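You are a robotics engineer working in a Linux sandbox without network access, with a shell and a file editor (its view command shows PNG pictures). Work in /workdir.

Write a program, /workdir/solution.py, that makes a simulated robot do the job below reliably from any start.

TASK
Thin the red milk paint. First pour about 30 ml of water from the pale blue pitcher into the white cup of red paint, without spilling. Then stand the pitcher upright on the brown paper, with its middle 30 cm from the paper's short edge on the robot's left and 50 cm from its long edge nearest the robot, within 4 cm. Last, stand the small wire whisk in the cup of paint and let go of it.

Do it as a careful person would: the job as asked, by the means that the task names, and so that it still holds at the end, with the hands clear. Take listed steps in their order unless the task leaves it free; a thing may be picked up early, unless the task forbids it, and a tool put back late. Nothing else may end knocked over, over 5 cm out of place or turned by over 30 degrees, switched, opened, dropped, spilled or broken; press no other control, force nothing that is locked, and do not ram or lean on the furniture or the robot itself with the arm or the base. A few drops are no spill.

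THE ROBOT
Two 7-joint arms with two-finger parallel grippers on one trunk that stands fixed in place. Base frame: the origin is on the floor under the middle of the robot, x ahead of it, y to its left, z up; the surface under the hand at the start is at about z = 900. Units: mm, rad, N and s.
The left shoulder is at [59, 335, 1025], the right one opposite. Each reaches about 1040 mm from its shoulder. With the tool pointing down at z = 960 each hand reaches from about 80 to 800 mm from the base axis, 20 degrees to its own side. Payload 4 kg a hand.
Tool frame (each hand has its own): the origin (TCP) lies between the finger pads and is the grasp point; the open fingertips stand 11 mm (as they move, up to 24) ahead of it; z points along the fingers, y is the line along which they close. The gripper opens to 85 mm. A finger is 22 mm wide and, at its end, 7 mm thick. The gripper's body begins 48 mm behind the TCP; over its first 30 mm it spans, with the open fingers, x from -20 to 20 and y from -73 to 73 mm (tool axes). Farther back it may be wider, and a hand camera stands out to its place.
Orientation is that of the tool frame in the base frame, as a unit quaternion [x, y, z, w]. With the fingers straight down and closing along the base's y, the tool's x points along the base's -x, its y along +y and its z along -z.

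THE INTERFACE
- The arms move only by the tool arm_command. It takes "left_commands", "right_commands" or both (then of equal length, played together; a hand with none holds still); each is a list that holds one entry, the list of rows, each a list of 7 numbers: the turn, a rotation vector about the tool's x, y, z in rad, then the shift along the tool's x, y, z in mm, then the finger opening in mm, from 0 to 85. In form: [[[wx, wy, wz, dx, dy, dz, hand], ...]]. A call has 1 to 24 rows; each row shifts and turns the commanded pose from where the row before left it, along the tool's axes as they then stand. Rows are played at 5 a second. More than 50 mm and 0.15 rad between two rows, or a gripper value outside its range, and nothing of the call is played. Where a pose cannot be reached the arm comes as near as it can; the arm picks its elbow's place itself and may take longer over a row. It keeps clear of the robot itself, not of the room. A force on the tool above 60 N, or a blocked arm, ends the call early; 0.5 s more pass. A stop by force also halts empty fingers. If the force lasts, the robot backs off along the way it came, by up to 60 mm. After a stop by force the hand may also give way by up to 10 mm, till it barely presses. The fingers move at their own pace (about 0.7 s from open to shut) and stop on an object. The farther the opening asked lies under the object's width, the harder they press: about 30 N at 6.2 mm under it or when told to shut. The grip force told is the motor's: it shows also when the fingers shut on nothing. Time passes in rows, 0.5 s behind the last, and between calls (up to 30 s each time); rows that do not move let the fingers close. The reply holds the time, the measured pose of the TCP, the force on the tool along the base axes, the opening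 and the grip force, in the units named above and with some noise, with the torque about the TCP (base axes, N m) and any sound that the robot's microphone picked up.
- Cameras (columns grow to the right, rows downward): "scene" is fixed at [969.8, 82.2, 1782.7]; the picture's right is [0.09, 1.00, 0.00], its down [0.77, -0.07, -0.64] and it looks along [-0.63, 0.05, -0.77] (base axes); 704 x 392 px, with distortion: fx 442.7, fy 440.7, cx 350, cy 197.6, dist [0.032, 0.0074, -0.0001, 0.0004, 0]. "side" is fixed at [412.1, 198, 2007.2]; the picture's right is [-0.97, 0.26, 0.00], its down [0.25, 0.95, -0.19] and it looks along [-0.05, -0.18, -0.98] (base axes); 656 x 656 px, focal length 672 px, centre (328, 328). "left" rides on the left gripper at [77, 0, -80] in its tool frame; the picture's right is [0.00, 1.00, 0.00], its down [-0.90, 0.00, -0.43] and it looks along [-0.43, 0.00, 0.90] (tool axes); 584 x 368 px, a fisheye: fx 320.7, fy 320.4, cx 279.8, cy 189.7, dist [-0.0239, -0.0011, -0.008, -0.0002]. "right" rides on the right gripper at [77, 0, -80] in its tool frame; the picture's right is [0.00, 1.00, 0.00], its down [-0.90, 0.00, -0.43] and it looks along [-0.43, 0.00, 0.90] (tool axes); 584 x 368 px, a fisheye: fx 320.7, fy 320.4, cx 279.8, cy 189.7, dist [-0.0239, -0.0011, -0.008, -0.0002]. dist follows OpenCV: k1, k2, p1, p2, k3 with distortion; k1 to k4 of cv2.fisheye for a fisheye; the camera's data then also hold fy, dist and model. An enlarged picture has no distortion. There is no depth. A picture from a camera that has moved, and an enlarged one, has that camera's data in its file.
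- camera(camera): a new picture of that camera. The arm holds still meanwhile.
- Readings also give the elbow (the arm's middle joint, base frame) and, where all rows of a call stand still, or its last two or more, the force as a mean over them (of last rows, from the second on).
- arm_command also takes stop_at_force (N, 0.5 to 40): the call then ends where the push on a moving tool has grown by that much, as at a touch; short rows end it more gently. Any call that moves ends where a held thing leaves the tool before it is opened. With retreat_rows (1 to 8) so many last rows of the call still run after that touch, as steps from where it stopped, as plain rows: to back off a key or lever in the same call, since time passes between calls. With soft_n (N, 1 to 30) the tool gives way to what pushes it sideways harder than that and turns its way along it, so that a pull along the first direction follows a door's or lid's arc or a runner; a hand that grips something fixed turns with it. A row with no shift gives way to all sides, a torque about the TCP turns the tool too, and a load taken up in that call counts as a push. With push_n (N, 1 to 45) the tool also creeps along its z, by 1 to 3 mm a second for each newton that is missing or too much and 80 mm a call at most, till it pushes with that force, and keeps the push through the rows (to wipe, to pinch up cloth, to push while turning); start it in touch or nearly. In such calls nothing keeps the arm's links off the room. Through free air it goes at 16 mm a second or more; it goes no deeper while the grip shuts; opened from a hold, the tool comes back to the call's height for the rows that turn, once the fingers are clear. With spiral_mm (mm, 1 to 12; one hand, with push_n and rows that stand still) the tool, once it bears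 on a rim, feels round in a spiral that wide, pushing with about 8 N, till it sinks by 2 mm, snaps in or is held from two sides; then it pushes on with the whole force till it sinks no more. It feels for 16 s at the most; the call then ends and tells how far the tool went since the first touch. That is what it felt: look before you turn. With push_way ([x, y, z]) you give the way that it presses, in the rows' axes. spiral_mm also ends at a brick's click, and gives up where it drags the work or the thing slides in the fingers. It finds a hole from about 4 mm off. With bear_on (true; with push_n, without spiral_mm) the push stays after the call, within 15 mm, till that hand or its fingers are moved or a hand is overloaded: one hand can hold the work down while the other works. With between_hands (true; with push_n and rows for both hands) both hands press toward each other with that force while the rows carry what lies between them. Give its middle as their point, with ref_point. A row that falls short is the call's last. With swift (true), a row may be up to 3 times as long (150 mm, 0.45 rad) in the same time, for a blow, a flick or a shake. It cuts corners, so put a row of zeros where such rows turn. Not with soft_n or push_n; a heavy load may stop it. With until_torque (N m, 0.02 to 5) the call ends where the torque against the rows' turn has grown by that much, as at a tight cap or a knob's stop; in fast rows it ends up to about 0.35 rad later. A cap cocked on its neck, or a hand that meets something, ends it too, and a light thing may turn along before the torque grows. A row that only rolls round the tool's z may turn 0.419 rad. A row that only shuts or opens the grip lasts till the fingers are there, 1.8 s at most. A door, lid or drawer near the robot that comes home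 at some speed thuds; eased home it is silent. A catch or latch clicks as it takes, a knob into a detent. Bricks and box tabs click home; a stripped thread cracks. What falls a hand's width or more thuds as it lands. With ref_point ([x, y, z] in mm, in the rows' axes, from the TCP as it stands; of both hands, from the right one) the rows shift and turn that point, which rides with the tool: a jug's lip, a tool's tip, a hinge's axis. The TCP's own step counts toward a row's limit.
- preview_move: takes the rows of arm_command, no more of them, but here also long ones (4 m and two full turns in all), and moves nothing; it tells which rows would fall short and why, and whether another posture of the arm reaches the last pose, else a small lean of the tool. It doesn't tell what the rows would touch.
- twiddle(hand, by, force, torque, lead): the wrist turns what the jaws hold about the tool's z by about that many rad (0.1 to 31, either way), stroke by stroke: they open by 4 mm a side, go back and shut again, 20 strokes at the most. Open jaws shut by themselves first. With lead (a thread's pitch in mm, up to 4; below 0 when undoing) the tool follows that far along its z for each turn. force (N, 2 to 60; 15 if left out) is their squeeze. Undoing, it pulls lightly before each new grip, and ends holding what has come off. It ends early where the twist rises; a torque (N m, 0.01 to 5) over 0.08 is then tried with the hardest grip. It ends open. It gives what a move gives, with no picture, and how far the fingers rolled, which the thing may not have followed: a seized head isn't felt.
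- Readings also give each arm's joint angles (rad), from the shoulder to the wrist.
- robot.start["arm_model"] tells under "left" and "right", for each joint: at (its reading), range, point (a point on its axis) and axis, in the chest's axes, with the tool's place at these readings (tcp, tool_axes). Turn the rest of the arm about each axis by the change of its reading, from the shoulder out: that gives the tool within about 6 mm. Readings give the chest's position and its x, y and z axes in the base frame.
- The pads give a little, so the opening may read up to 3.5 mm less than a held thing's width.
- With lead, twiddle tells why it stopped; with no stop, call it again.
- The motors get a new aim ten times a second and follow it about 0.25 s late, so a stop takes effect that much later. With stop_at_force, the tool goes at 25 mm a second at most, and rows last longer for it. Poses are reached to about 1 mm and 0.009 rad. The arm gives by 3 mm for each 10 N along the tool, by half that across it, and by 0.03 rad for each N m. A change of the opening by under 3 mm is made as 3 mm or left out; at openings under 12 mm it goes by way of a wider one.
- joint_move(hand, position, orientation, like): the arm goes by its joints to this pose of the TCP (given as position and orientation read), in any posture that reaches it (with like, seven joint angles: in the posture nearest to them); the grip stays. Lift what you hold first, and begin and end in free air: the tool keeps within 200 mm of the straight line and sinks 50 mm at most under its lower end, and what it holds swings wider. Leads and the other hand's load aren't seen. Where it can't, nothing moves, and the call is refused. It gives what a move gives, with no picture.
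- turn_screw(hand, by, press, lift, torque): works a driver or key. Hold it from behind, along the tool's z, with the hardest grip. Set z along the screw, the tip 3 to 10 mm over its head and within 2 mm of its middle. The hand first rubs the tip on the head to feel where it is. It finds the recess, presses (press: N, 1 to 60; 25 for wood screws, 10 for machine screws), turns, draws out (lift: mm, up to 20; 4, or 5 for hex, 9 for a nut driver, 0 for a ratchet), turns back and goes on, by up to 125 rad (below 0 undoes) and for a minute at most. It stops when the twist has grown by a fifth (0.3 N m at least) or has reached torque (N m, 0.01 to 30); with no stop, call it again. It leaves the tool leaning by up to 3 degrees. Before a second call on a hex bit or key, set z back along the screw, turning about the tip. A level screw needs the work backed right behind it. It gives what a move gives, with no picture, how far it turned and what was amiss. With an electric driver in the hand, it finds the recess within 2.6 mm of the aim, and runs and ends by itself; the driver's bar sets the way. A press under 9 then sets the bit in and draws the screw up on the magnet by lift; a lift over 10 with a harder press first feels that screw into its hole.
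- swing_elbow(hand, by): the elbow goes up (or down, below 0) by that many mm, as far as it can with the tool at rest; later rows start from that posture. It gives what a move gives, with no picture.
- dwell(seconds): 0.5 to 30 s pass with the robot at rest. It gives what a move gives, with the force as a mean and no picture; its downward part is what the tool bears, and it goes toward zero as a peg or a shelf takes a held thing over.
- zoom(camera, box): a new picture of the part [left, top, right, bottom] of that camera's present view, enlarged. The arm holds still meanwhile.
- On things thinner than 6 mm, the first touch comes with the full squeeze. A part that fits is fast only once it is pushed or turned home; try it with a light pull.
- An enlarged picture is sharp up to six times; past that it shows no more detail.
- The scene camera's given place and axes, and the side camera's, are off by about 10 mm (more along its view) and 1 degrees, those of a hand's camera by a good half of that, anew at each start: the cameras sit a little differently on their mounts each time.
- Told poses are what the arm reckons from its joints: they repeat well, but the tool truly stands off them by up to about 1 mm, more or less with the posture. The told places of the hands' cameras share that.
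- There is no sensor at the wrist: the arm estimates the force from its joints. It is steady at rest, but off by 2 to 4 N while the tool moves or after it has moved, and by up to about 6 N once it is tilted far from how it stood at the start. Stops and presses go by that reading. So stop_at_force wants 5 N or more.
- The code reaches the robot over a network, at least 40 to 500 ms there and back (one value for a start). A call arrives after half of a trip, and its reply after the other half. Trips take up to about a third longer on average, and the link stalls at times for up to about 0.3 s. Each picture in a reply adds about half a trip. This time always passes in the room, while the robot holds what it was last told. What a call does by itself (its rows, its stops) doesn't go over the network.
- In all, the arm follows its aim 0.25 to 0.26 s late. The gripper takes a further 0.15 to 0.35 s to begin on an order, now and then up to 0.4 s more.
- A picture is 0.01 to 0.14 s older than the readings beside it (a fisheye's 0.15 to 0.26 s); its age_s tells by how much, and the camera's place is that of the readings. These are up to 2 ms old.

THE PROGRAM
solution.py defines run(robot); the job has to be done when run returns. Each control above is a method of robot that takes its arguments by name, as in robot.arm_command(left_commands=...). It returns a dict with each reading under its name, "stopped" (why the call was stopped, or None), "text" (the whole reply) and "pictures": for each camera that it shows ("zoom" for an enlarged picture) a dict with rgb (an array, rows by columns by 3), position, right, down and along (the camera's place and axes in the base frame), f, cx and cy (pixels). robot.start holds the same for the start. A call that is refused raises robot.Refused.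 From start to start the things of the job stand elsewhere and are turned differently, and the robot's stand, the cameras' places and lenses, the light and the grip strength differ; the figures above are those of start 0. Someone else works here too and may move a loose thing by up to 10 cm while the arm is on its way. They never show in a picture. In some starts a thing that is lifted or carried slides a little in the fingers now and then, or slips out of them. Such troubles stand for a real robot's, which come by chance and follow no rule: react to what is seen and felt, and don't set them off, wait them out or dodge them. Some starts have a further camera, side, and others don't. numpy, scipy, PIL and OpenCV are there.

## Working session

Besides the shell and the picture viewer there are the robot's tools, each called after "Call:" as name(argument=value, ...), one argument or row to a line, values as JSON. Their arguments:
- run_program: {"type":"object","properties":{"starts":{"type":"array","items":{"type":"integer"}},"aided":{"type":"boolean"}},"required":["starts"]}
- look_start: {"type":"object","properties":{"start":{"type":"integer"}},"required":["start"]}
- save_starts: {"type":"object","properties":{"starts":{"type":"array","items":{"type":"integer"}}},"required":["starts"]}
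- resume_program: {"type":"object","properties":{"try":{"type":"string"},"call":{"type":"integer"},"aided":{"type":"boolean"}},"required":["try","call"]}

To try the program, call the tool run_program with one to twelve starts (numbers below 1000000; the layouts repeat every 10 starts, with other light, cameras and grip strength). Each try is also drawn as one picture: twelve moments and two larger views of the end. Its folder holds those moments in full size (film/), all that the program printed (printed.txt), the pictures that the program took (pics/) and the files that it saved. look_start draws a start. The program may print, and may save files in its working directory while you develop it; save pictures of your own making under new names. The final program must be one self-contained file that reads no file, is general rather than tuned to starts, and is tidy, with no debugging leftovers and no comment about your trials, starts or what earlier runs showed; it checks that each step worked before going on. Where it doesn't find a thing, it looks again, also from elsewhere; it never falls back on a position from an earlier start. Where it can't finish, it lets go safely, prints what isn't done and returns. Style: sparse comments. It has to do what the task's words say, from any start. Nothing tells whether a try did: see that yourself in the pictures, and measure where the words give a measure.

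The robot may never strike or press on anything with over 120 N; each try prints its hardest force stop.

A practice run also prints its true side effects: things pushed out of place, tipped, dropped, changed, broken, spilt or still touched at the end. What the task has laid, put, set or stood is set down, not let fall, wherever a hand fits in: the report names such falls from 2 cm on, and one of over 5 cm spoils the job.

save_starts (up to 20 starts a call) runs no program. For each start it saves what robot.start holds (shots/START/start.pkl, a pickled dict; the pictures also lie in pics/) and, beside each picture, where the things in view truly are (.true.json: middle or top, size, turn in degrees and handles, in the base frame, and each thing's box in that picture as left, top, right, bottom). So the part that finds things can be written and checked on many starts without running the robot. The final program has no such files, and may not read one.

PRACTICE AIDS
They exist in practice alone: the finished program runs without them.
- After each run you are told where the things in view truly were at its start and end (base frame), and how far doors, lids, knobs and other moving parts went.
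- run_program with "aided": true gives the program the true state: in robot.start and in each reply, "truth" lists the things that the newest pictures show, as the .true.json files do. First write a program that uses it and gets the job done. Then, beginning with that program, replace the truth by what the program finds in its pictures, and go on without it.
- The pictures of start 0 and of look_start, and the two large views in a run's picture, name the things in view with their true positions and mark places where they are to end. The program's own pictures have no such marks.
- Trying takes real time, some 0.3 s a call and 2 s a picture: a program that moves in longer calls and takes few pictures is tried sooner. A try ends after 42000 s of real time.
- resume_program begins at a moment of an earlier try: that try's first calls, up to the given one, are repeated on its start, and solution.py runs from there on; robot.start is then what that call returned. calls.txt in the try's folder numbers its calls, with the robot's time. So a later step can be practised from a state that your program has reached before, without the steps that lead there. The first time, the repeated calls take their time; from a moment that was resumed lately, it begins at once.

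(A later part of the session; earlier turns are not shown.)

```bash
cd /workdir; cat src/a_base.py src/d_plan.py
```

```text
"""Thin the red paint: pour 30 ml from the pitcher, stand the pitcher on the paper, stand the whisk in the cup."""
import collections
import copy

import cv2
import numpy as np
from scipy import ndimage, optimize

UP = np.array([0.0, 0.0, 1.0])
TABLE = 900.0
POUR_ML = 30.0
FROM_LEFT, FROM_NEAR = 300.0, 500.0
UNSURVEYED_HEIGHT = 80.0
HANDS = ("left", "right")
rad = np.radians


class Trouble(Exception):
    """A step cannot be done."""


class Again(Trouble):
    """Things are not as planned; the step is to be planned anew."""


# ---------------------------------------------------------------- geometry (poses are 4 x 4, also stacked)

def unit(v):
    v = np.asarray(v, float)
    return v / (np.linalg.norm(v, axis=-1, keepdims=True) + 1e-12)


def norm(v):
    return np.linalg.norm(v, axis=-1)


def wrap(angle):
    return (angle + np.pi) % (2 * np.pi) - np.pi


def heading(angle):
    angle = np.asarray(angle, float)
    return np.stack([np.cos(angle), np.sin(angle), 0 * angle], -1)


def skew(v):
    x, y, z = np.moveaxis(v, -1, 0)
    o = 0 * x
    return np.stack([o, -z, y, z, o, -x, -y, x, o], -1).reshape(v.shape[:-1] + (3, 3))


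def rotation(w):
    w = np.asarray(w, float)
    angle, k = norm(w)[..., None, None], skew(unit(w))
    return np.eye(3) + np.sin(angle) * k + (1 - np.cos(angle)) * k @ k


def rotvec(R):
    v = np.stack([R[..., 2, 1] - R[..., 1, 2], R[..., 0, 2] - R[..., 2, 0], R[..., 1, 0] - R[..., 0, 1]], -1)
    return unit(v) * np.arctan2(norm(v), np.trace(R, axis1=-2, axis2=-1) - 1)[..., None]


def about(axis, angle):
    return rotation(np.multiply.outer(angle, np.eye(3)["xyz".index(axis)]))


def pose(p=(0, 0, 0), R=np.eye(3)):
    p = np.asarray(p, float)
    T = np.zeros(np.broadcast_shapes(p.shape[:-1], R.shape[:-2]) + (4, 4))
    T[..., :3, :3], T[..., :3, 3], T[..., 3, 3] = R, p, 1
    return T


def place_of(T):
    return T[..., :3, 3]


def axes_of(T):
    return T[..., :3, :3]


def shifted(T, by):
    return pose(place_of(T) + by, axes_of(T))


def carry(T, points):
    return points @ np.swapaxes(axes_of(T), -1, -2) + place_of(T)[..., None, :]


inv = np.linalg.inv


def turn_between(A, B):
    return rotvec(np.swapaxes(axes_of(A), -1, -2) @ axes_of(B))


def blend(A, B, steps):
    """Poses after A up to B, along a new first axis."""
    t = np.arange(1, steps + 1) / steps
    A, B = np.broadcast_arrays(A, B)
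    return pose(place_of(A) + np.multiply.outer(t, place_of(B) - place_of(A)),
                axes_of(A) @ rotation(np.multiply.outer(t, turn_between(A, B))))


def quaternion(R):
    m = R + R.T - np.trace(R) * np.eye(3)
    v = np.array([R[2, 1] - R[1, 2], R[0, 2] - R[2, 0], R[1, 0] - R[0, 1]])
    return np.linalg.eigh(np.block([[m, v[:, None]], [v, np.trace(R)]]))[1][:, -1]


def from_quaternion(q):
    q = unit(q)
    k = skew(q[:3])
    return np.eye(3) + 2 * q[3] * k + 2 * k @ k


# ---------------------------------------------------------------- the arms

HAND_BALLS = np.array([[0, 4, 4, 13], [0, -4, 4, 13], [0, 10, -22, 15], [0, -10, -22, 15], [0, 24, -62, 22], [0, -24, -62, 22],
                       [0, 0, -105, 42], [0, 0, -155, 46], [77, 0, -85, 26], [58, 22, -178, 28], [58, -22, -178, 28]], float)
HAND_SPREAD = np.outer([0.5, -0.5, 0.5, -0.5, 0.34, -0.34, 0, 0, 0, 0, 0], [0, 1, 0])
LINK_BALLS = [(1, 3, t, 50) for t in np.linspace(0, 1, 7)] + [(3, 5, t, 47) for t in np.linspace(0.2, 1, 5)] \
    + [(5, 6, t, 46) for t in (0.35, 0.7)]
BALL_RADII = np.r_[[b[3] for b in LINK_BALLS], HAND_BALLS[:, 3]]
FINGERS = len(LINK_BALLS) + np.arange(4)
TRUNK_RADIUS = 45
CAMERA = pose([77, 0, -80], np.array([[0, 1, 0], unit([-0.9025, 0, -0.4308]), unit([-0.4308, 0, 0.9025])]).T)


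class Arm:
    """Kinematics of one arm, for many postures at once."""

    def __init__(self, start, name):
        model = start["arm_model"][name]
        chest = pose(start["chest position"], np.array(start["chest axes"]).T)
        self.at = np.array(model["at"])
        self.low, self.high = np.array(model["range"]).T
        self.points = carry(chest, np.array(model["point"]))
        self.axes = unit(np.array(model["axis"]) @ axes_of(chest).T)
        self.cross = skew(self.axes)
        self.tool = chest @ pose(model["tcp"], from_quaternion(quaternion(np.array(model["tool_axes"]).T)))
        self.shoulder = self.points[1]
        self.foot = np.linspace(self.shoulder - 180 * UP, self.shoulder, 4)
        self.rng = np.random.default_rng(0)

    def forward(self, q):
        d = (q - self.at)[..., None, None]
        turns = np.eye(3) + np.sin(d) * self.cross + (1 - np.cos(d)) * (self.cross @ self.cross)
        R, t = np.tile(np.eye(3), (len(q), 1, 1)), np.zeros((len(q), 3))
        points, axes = np.empty((2, len(q), 7, 3))
        for i in range(7):
            points[:, i], axes[:, i] = R @ self.points[i] + t, R @ self.axes[i]
            R = R @ turns[:, i]
            t = points[:, i] - R @ self.points[i]
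        return pose(t, R) @ self.tool, points, axes

    def solve(self, goal, q, rounds, margin=0.0):
        """Least joint change from q to each goal; also tells which goals were reached."""
        for i in range(rounds + 1):
            T, points, axes = self.forward(q)
            miss = np.c_[(place_of(goal) - place_of(T)) / 300, rotvec(axes_of(goal) @ np.swapaxes(axes_of(T), 1, 2))]
            if i == rounds:
                return q, norm(miss) < 0.008
            miss *= np.minimum(1, 0.5 / (norm(miss) + 1e-9))[:, None]
            J = np.concatenate([np.cross(axes, place_of(T)[:, None] - points) / 300, axes], 2)
            push = (J @ miss[..., None])[..., 0]
            J[((q <= self.low + margin) & (push < 0)) | ((q >= self.high - margin) & (push > 0))] = 0
            step = J @ np.linalg.solve(np.swapaxes(J, 1, 2) @ J + 0.001 * np.eye(6), miss[..., None])
            q = np.clip(q + step[..., 0], self.low + margin, self.high - margin)

    def postures(self, goals, near, tries):
        """Different postures that reach the goals, with the index of each one's goal."""
        index = np.repeat(np.arange(len(goals)), tries)
        q = self.rng.uniform([-1.6, -0.3, -1.3, 0.5, -2.8, -1.9, -2.9], [2.2, 1.2, 1.3, 2, 2.8, 1.9, 2.9], (len(index), 7))
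        q[::tries] = near
        q, reached = self.solve(goals[index], q, 25, 0.07)
        return q[reached], index[reached]

    def slack(self, q):
        return np.minimum(q - self.low, self.high - q).min(-1)

    def balls(self, q, opening=85.0):
        T, points, _ = self.forward(q)
        links = np.stack([points[:, a] * (1 - t) + points[:, b] * t for a, b, t, _ in LINK_BALLS], 1)
        return np.concatenate([links, carry(T, HAND_BALLS[:, :3] + opening * HAND_SPREAD)], 1)

    def own_gap(self, balls):
        """Clearance from the trunk, from the arm's own foot and from its upper arm."""
        trunk = norm(balls[..., :2]) - BALL_RADII - TRUNK_RADIUS
        outer, radii = balls[:, 11:], BALL_RADII[11:]
        inner = np.concatenate([np.broadcast_to(self.foot, (len(balls), 4, 3)), balls[:, 1:4]], 1)
        return np.minimum(trunk.min(1), (norm(outer[:, :, None] - inner[:, None]).min(2) - radii - 50).min(1))


def gap_between(balls, radii, others, other_radii):
    squares = (balls ** 2).sum(-1)[..., None] + (others ** 2).sum(-1) - 2 * balls @ others.T
    return (np.sqrt(np.maximum(squares, 0)) - radii[:, None] - other_radii).min((-1, -2))


# ---------------------------------------------------------------- the link to the robot

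class Body:
    def __init__(self, robot):
        self.robot = robot
        self.now = dict(robot.start)
        self.arms = {hand: Arm(robot.start, hand) for hand in HANDS}
        self.asked = {hand: min(85.0, self.now[hand + "_opening"]) for hand in HANDS}
        self.mount_error = {hand: np.zeros(6) for hand in HANDS}
        self.paper_tints = {hand: [] for hand in HANDS}
        self.frame = np.concatenate([np.outer(np.arange(850, 1400, 50), UP)] + [arm.foot for arm in self.arms.values()])

    def call(self, name, **arguments):
        reply = getattr(self.robot, name)(**arguments)
        self.now.update(reply)
        return reply

    def tool(self, hand):
        return pose(self.now[hand + "_position"], from_quaternion(self.now[hand + "_orientation"]))

    def joints(self, hand):
        return np.array(self.now[hand + "_joint angles"])

    def balls(self, hand):
        return self.arms[hand].balls(self.joints(hand)[None], self.opening(hand))[0]

    def opening(self, hand):
        return self.now[hand + "_opening"]

    def force(self, hand):
        return np.array(self.now[hand + "_contact_force"])

    def wait(self, seconds):
        return self.call("dwell", seconds=seconds)

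    def rows(self, hand, start, path):
        steps = inv(np.concatenate([start[None], path[:-1]])) @ path
        return np.c_[rotvec(axes_of(steps)), place_of(steps), np.full(len(path), self.asked[hand])].tolist()

    def follow(self, hand, waypoints, step=35.0, turn=0.1, ease=False, start=None, **options):
        """Runs the tool through the waypoints, reckoned from start if given; tells why it stopped early, or None."""
        start = self.tool(hand) if start is None else start
        path = paced(np.concatenate([start[None], np.reshape(waypoints, (-1, 4, 4))]), step, turn, ease)
        for first in range(0, len(path), 24):
            part = path[first:first + 24]
            reply = self.call("arm_command", **{hand + "_commands": [self.rows(hand, start, part)]}, **options)
            if reply["stopped"]:
                return reply["stopped"]
            start = part[-1]
            miss = inv(start) @ self.tool(hand)
            if norm(place_of(miss)) > 14 or norm(rotvec(axes_of(miss))) > 0.08:
                return "out of reach"
        return None

    def shift(self, hand, by, step, **options):
        return self.follow(hand, [shifted(self.tool(hand), by)], step, **options)

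    def set_fingers(self, hand, opening):
        self.asked[hand] = float(opening)
        self.call("arm_command", **{hand + "_commands": [[[0, 0, 0, 0, 0, 0, float(opening)]] * 2]})

    def bear_down(self, hand, force):
        """The hand goes on pressing down till it is moved."""
        self.call("arm_command", **{hand + "_commands": [[[0, 0, 0, 0, 0, 0, self.asked[hand]]] * 4]},
                  push_n=float(force), push_way=(-UP @ axes_of(self.tool(hand))).tolist(), bear_on=True)

    def jump(self, hand, q):
        """Goes to a posture by the joints; tells whether it got there."""
        goal = self.arms[hand].forward(q[None])[0][0]
        try:
            reply = self.call("joint_move", hand=hand, position=place_of(goal).tolist(),
                              orientation=quaternion(axes_of(goal)).tolist(), like=q.tolist())
        except self.robot.Refused:
            return False
        return not reply["stopped"] and norm(place_of(self.tool(hand)) - place_of(goal)) < 10

    def look(self, camera):
        return self.view(camera, self.call("camera", camera=camera)["pictures"][camera])

    def zoom(self, camera, box):
        return self.view(camera, self.call("zoom", camera=camera, box=[int(v) for v in box])["pictures"]["zoom"])

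    def view(self, camera, picture):
        return View(picture, camera, self.mount_error[camera], self.tool(camera), self.opening(camera), self.paper_tints[camera])


def paced(waypoints, step, turn, ease):
    """Rows of even length along the waypoints, shorter at each call's ends if eased."""
    A, B = waypoints[:-1], waypoints[1:]
    turns = turn_between(A, B)
    lengths = np.maximum(norm(place_of(B) - place_of(A)) / step, norm(turns) / turn) + 1e-9
    marks = np.r_[0, np.cumsum(lengths)]
    count = int(np.ceil(marks[-1]))
    while True:
        k = np.arange(count)
        to_end = np.minimum(np.minimum(k % 24, 23 - k % 24), count - 1 - k)
        weights = np.minimum(1, (to_end + 1) / 4) if ease else np.ones(count)
        if weights.sum() >= marks[-1]:
            break
        count += 1
    at = np.cumsum(weights) / weights.sum() * marks[-1]
    i = np.clip(np.searchsorted(marks, at) - 1, 0, len(A) - 1)
    t = ((at - marks[i]) / lengths[i])[:, None]
    return pose(place_of(A)[i] * (1 - t) + place_of(B)[i] * t, axes_of(A)[i] @ rotation(turns[i] * t))


def other(hand):
    return HANDS[1 - HANDS.index(hand)]



# ---------------------------------------------------------------- planning

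BALLS = {
    "pitcher": np.array([[0, 0, 66, 65], [0, 0, 110, 50], [48, 0, 131, 15], [65, 0, 142, 7]]
                        + [[*p, 26] for p in np.r_[ring(33, 26)[::6], ring(42, 48)[::6]]]
                        + [[*p, 10] for p in ring(46, 136)[::5]] + [[*p, 11] for p in JUG_HANDLE]),
    "cup": np.array([[*p, 24] for p in np.r_[ring(38, 55)[::4], ring(28, 22)[::8]]]),
    "whisk": np.array([[-38, 0, 0, 7], [-12, 0, 0, 7], [14, 0, 0, 7], [40, 0, 0, 7], [72, 0, 0, 12], [104, 0, 0, 17.0]])}
Grip = collections.namedtuple("Grip", "open held back")
GRIPS = {"pitcher": Grip(85, 60, 80), "whisk": Grip(30, 10, 110)}
CARRY_HEIGHT = 18.0
JUG_CENTRE = np.array([0, 0, 55.0])
FIRST_TILT, MOST_TILT = rad(38), rad(78)
TILTS = np.linspace(FIRST_TILT, MOST_TILT, 5)


def angles_of(T):
    """Heading and downward tilt of a pose's x."""
    return np.arctan2(-T[..., 0, 1], T[..., 1, 1]), np.arctan2(-T[..., 2, 0], T[..., 2, 2])


def jug_grip(side, lean):
    """The tool in the pitcher's frame: one finger in the neck, the other behind the handle."""
    down = np.array([[0, side, 0], [side, 0, 0], [0, 0, -1.0]]).T
    return pose([-76.5, 0, 117], about("y", rad(15)) @ down @ about("y", lean))


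def whisk_grip(side, lean):
    return pose([-18, 0, 17], about("y", -lean) @ np.diag([side, -side, -1.0]))


def pouring(cup, yaw, tilt):
    """The pitcher's pose at a tilt, with its lip toward the cup's middle and its belly clear of the rim."""
    yaw, tilt = np.broadcast_arrays(yaw, tilt)
    back = np.interp(np.degrees(tilt), [30, 45, 60], [42, 19, 13])
    high = np.interp(np.degrees(tilt), [30, 45, 60, 75], [165, 133, 108, 102])
    R = about("z", yaw) @ about("y", tilt)
    return pose(place_of(cup) - heading(yaw) * back[..., None] + high[..., None] * UP - R @ JUG_LIP, R)


def pressing(cup, bearing, pitch):
    """The tool that comes from this bearing and lays its open fingers on the cup's rim."""
    R = about("z", bearing + np.pi) @ about("y", pitch) @ np.array([[0, 0, 1], [0, -1, 0], [1, 0, 0.0]]).T
    return pose(place_of(cup) + CUP_RIM * UP + 24 * heading(bearing) + R @ [11, 0, -2], R)


def whisk_in_cup(cup, bearing, roll, above=0.0):
    """The whisk with its wires on the cup's bottom and its handle on the rim, or on its way there."""
    R = about("z", bearing + np.pi) @ about("y", rad(41)) @ about("x", roll)
    return pose(place_of(cup) + (24 + above) * UP - max(24 - above / 3, 0) * heading(bearing) - R @ WHISK_HEAD, R)


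class Room:
    """Distances to whatever stands on the table, from a map of heights and from balls."""
    CELL = 10.0
    LOW = np.array([60.0, -700.0, TABLE])
    SHAPE = (92, 150, 30)

    def __init__(self, heights):
        self.balls, self.radii = np.array([[0, 0, -9e3]]), np.zeros(1)
        solid = np.arange(self.SHAPE[2]) * self.CELL <= np.broadcast_to(heights, self.SHAPE[:2])[..., None]
        self.field = ndimage.distance_transform_edt(~solid).astype(np.float32) * self.CELL

    @classmethod
    def floor(cls):
        return cls.LOW + np.stack(np.meshgrid(*map(np.arange, cls.SHAPE[:2]), 0, indexing="ij"), -1)[:, :, 0] * cls.CELL

    def beside(self, balls, radii):
        room = copy.copy(self)
        room.balls, room.radii = np.r_[self.balls, balls], np.r_[self.radii, radii]
        return room

    def including(self, name, T):
        return self.beside(carry(T, BALLS[name][:, :3]), BALLS[name][:, 3])

    def gap(self, points, radii):
        at = (points - self.LOW) / self.CELL
        inside = np.clip(at, 0, np.array(self.SHAPE) - 1)
        distance = ndimage.map_coordinates(self.field, np.moveaxis(inside, -1, 0), order=1)
        standing = (np.hypot(distance, norm(at - inside) * self.CELL) - radii).min(-1)
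        return np.minimum(standing, gap_between(points, radii, self.balls, self.radii))

    def gap_of(self, name, T):
        return self.gap(carry(T, BALLS[name][:, :3]), BALLS[name][:, 3])


class Ways(dict):
    """Ways to do a step, as arrays with one entry for each way. Ease below 0 is unfit, 1 is ample."""
    __getattr__ = dict.__getitem__

    def __call__(self, index):
        return Ways({key: value[index] for key, value in self.items()})

    @property
    def merit(self):
        return np.sqrt(np.maximum(self.ease, 0)) - self.cost

    @property
    def top(self):
        return self.merit[self.ease > 0].max(initial=-2)

    def best(self, count, kind=None):
        """The best that are fit; only one of each kind, if kinds are given."""
        order = np.argsort(-self.merit)
        order = order[self.ease[order] > 0]
        if kind is not None:
            order = order[np.sort(np.unique(np.round(kind[order]), axis=0, return_index=True)[1])]
        return self(order[:count])

    def times(self, options):
        """Each of these ways with each of the options."""
        i, j = combinations(np.arange(len(self.ease)), np.arange(len(options.ease)))
        a, b = self(i), options(j)
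        return Ways({**a, **b}, ease=np.minimum(a.ease, b.ease), cost=a.cost + b.cost)


def combinations(*lists):
    return [grid.ravel() for grid in np.meshgrid(*lists, indexing="ij")]


def ease_of(arm, q, room, opening, fingers=True):
    """How well a posture keeps off joint limits, full stretch and obstacles."""
    balls = arm.balls(q, opening)
    keep = np.ones(len(BALL_RADII), bool)
    keep[:3], keep[FINGERS] = False, fingers
    return np.min([(arm.slack(q) - 0.08) / 0.25, (np.abs(q[:, 3]) - 0.2) / 0.4, (arm.own_gap(balls) - 25) / 50,
                   (room.gap(balls[:, keep], BALL_RADII[keep]) - 8) / 30, np.ones(len(q))], 0)


def track(arm, q, ease, paths, room, opening, fingers=True):
    """Follows tool paths (ways x steps) as the arm would; gives the postures and each way's least ease."""
    postures, q, ease = np.zeros(paths.shape[:2] + (7,)), q.copy(), ease.copy()
    for step in range(paths.shape[1]):
        live = np.flatnonzero(ease > 0)
        if len(live):
            new, reached = arm.solve(paths[live, step], q[live], 4)
            reached &= np.abs(new - q[live]).max(1) < 0.9
            ease[live] = np.minimum(ease[live], np.where(reached, ease_of(arm, new, room, opening, fingers), -1))
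            q[live] = new
        postures[:, step] = q
    return postures, ease


def approaches(arm, near, work, ready, cost, room, opening):
    """Ways to the work poses: by the joints to an entry posture, then straight to ready and on to the work."""
    q, i = arm.postures(work, near, max(10, 600 // len(work)))
    entry = shifted(ready, 50 * UP + 30 * unit((arm.shoulder - place_of(ready)) * [1, 1, 0]))
    paths = np.concatenate([work[None], blend(work, ready, 3), blend(ready, entry, 1)]).swapaxes(0, 1)[i]
    postures, ease = track(arm, q, np.ones(len(q)), paths, room, opening, False)
    return Ways(index=i, q=q, entry=postures[:, -1], approach=postures, ready=ready[i], ease=ease, cost=cost[i])


def grasps(arm, near, name, T, room):
    if name == "pitcher":
        side, lean = combinations([1, -1], rad([0, -13, 13, -19, 19]))
        grips, cost = np.array(list(map(jug_grip, side, lean))), (lean / rad(22)) ** 4
    else:
        side, lean = combinations([1, -1], rad([0, 20]))
        grips, cost = np.array(list(map(whisk_grip, side, lean))), 1.2 * lean ** 2
    ways = approaches(arm, near, T @ grips, T @ grips @ pose([0, 0, -GRIPS[name].back]), cost, room, GRIPS[name].open)
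    ways["grip"] = grips[ways.index]
    return ways.best(110, np.c_[ways.index, ways.q[:, [0, 2, 4]] * 3])


def holds(arm, near, cup, room):
    bearing, pitch = combinations(rad(np.arange(0, 360, 10.0)), rad([8, 16]))
    work = pressing(cup, bearing, pitch)
    ways = approaches(arm, near, work, shifted(work, 70 * UP + 50 * heading(bearing)), pitch, room, 85)
    ways.update(bearing=bearing[ways.index], pitch=pitch[ways.index])
    return ways.best(90, np.c_[ways.index, ways.q[:, 4] > 0, ways.q[:, 2] > 0])


def jug_routes(start, ends, swing, bow, room, steps=14):
    """Pitcher paths that turn by swing and bow sideways; between their ends they are upright and as low as can be."""
    t = np.arange(steps + 1) / steps
    (yaw, first), (_, last) = angles_of(start), angles_of(ends)
    leaving, arriving = ramp(t, 0.55, 0.2), ramp(t, 0.45, 0.8)
    R = about("z", yaw + np.outer(swing, np.minimum(t / 0.9, 1))) @ about("y", first * leaving + np.outer(last, arriving))
    a, b = carry(start, JUG_CENTRE[None]), carry(ends, JUG_CENTRE[None])
    places = a + (b - a) * t[:, None] + np.cross(UP, unit(b - a)) * np.outer(bow, np.sin(np.pi * t))[..., None]
    low = TABLE + CARRY_HEIGHT + JUG_CENTRE[2]
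    places[..., 2] = low + np.maximum(a[..., 2] - low, 0) * leaving + np.maximum(b[..., 2] - low, 0) * arriving
    paths = pose(places - R @ JUG_CENTRE, R)
    lifts = np.array([0, 15, 30, 45, 60.0])
    clear = [room.gap_of("pitcher", shifted(paths, lift * UP)) > 12 for lift in lifts[:-1]]
    lift = lifts[np.argmax(clear + [np.ones_like(clear[0])], 0)]
    lift[:, [0, -1]] *= np.c_[first + 0 * last, last] < rad(20)
    lift[:, 1:-1] = ndimage.maximum_filter1d(lift, 3, axis=1)[:, 1:-1]
    paths = shifted(paths, lift[..., None] * UP)
    return Ways(route=paths, swing=swing, ease=np.minimum(room.gap_of("pitcher", paths[:, 1:-1]).min(1) / 10, 1),
                cost=lift.mean(1) / 200 + np.abs(bow) / 2000 + np.abs(swing) / 40)


SWINGS, BOWS = combinations(rad(np.arange(-300, 301, 12.0)), [0, -90, 90, -180, 180])


def carried(arm, ways, paths, room, name):
    postures, ease = track(arm, ways.q, ways.ease, paths @ ways.grip[:, None], room, GRIPS[name].held)
    return Ways(ways, path=paths, postures=postures, ease=ease)


def pours(arm, ways, jug, cup, room):
    yaw = angles_of(jug)[0] + SWINGS
    tipping = pouring(cup, yaw[:, None], TILTS)
    routes = jug_routes(jug, tipping[:, 0], SWINGS, BOWS, room.including("cup", cup))
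    routes.update(yaw=yaw, tipping=tipping[:, 1:], ease=np.minimum(routes.ease, room.gap_of("pitcher", tipping).min(1) / 10))
    ways = ways.times(routes.best(200))
    return carried(arm, ways, np.concatenate([ways.route, ways.tipping], 1), room.including("cup", cup), "pitcher")


def placings(arm, ways, jug, spot, room):
    turned = about("z", angles_of(jug)[0] + SWINGS)
    routes = jug_routes(jug, pose(spot - turned @ JUG_MIDDLE, turned), SWINGS, BOWS, room)
    ways = ways.times(routes.best(200))
    down = ways.route[:, -1].copy()
    down[:, 2, 3] = TABLE
    away = down @ ways.grip @ pose([0, 0, -65]) @ inv(ways.grip)
    return carried(arm, ways, np.concatenate([ways.route, down[:, None], away[:, None]], 1), room, "pitcher")


def dips(arm, ways, whisk, cup, room):
    bearing, roll = combinations(rad(np.arange(0, 360, 15.0)), rad([0, -25, 25, -50, 50]))
    lifted, over, inside = shifted(whisk, 130 * UP), whisk_in_cup(cup, bearing, roll, 120), whisk_in_cup(cup, bearing, roll)
    paths = np.concatenate([[lifted + 0 * over], blend(lifted, over, 8), [whisk_in_cup(cup, bearing, roll, 60), inside]]).swapaxes(0, 1)
    ease = np.minimum(room.gap_of("whisk", paths[:, :-1]).min(1) / 12, 1)
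    ways = ways.best(24, np.c_[ways.index, ways.q[:, [0, 2, 4]] * 1.5]).times(Ways(handle=bearing, roll=roll, route=paths, ease=ease, cost=0.15 * roll ** 2))
    away = ways.route[:, -1] @ ways.grip @ pose([0, 0, -60]) @ inv(ways.grip)
    return carried(arm, ways, np.concatenate([ways.route, away[:, None]], 1), room, "whisk")


def handle_clears(handle, bearing):
    return np.abs(wrap(handle - bearing)) > rad(112)


def leaving_room(ways, holder, worker, name, options):
    """Adds to each hold's cost what it takes from the other arm's best way with that thing."""
    balls = holder.balls(ways.q)[:, 3:].astype(np.float32)
    postures = np.concatenate([options.approach[:, ::2], options.postures], 1)
    path = options.path[:, :-2] if name == "whisk" else options.path
    links = worker.balls(postures.reshape(-1, 7), GRIPS[name].held)[:, 5:].reshape(len(postures), postures.shape[1] * 20, 3)
    thing = carry(path, BALLS[name][:, :3]).reshape(len(path), path.shape[1] * len(BALLS[name]), 3)
    swept = np.concatenate([links, thing], 1).astype(np.float32)
    radii = np.r_[np.tile(BALL_RADII[5:] + 8, postures.shape[1]), np.tile(BALLS[name][:, 3], path.shape[1])].astype(np.float32)
    merits = np.zeros(len(balls))
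    for k, own in enumerate(balls):
        ease = np.minimum(options.ease, gap_between(swept, radii, own, BALL_RADII[3:].astype(np.float32)) / 22)
        if name == "whisk":
            ease[~handle_clears(options.handle, ways.bearing[k])] = -1
        merits[k] = Ways(options, ease=ease).top
    return Ways(ways, cost=ways.cost + (1 - merits) * (1 if name == "pitcher" else 0.4))
```

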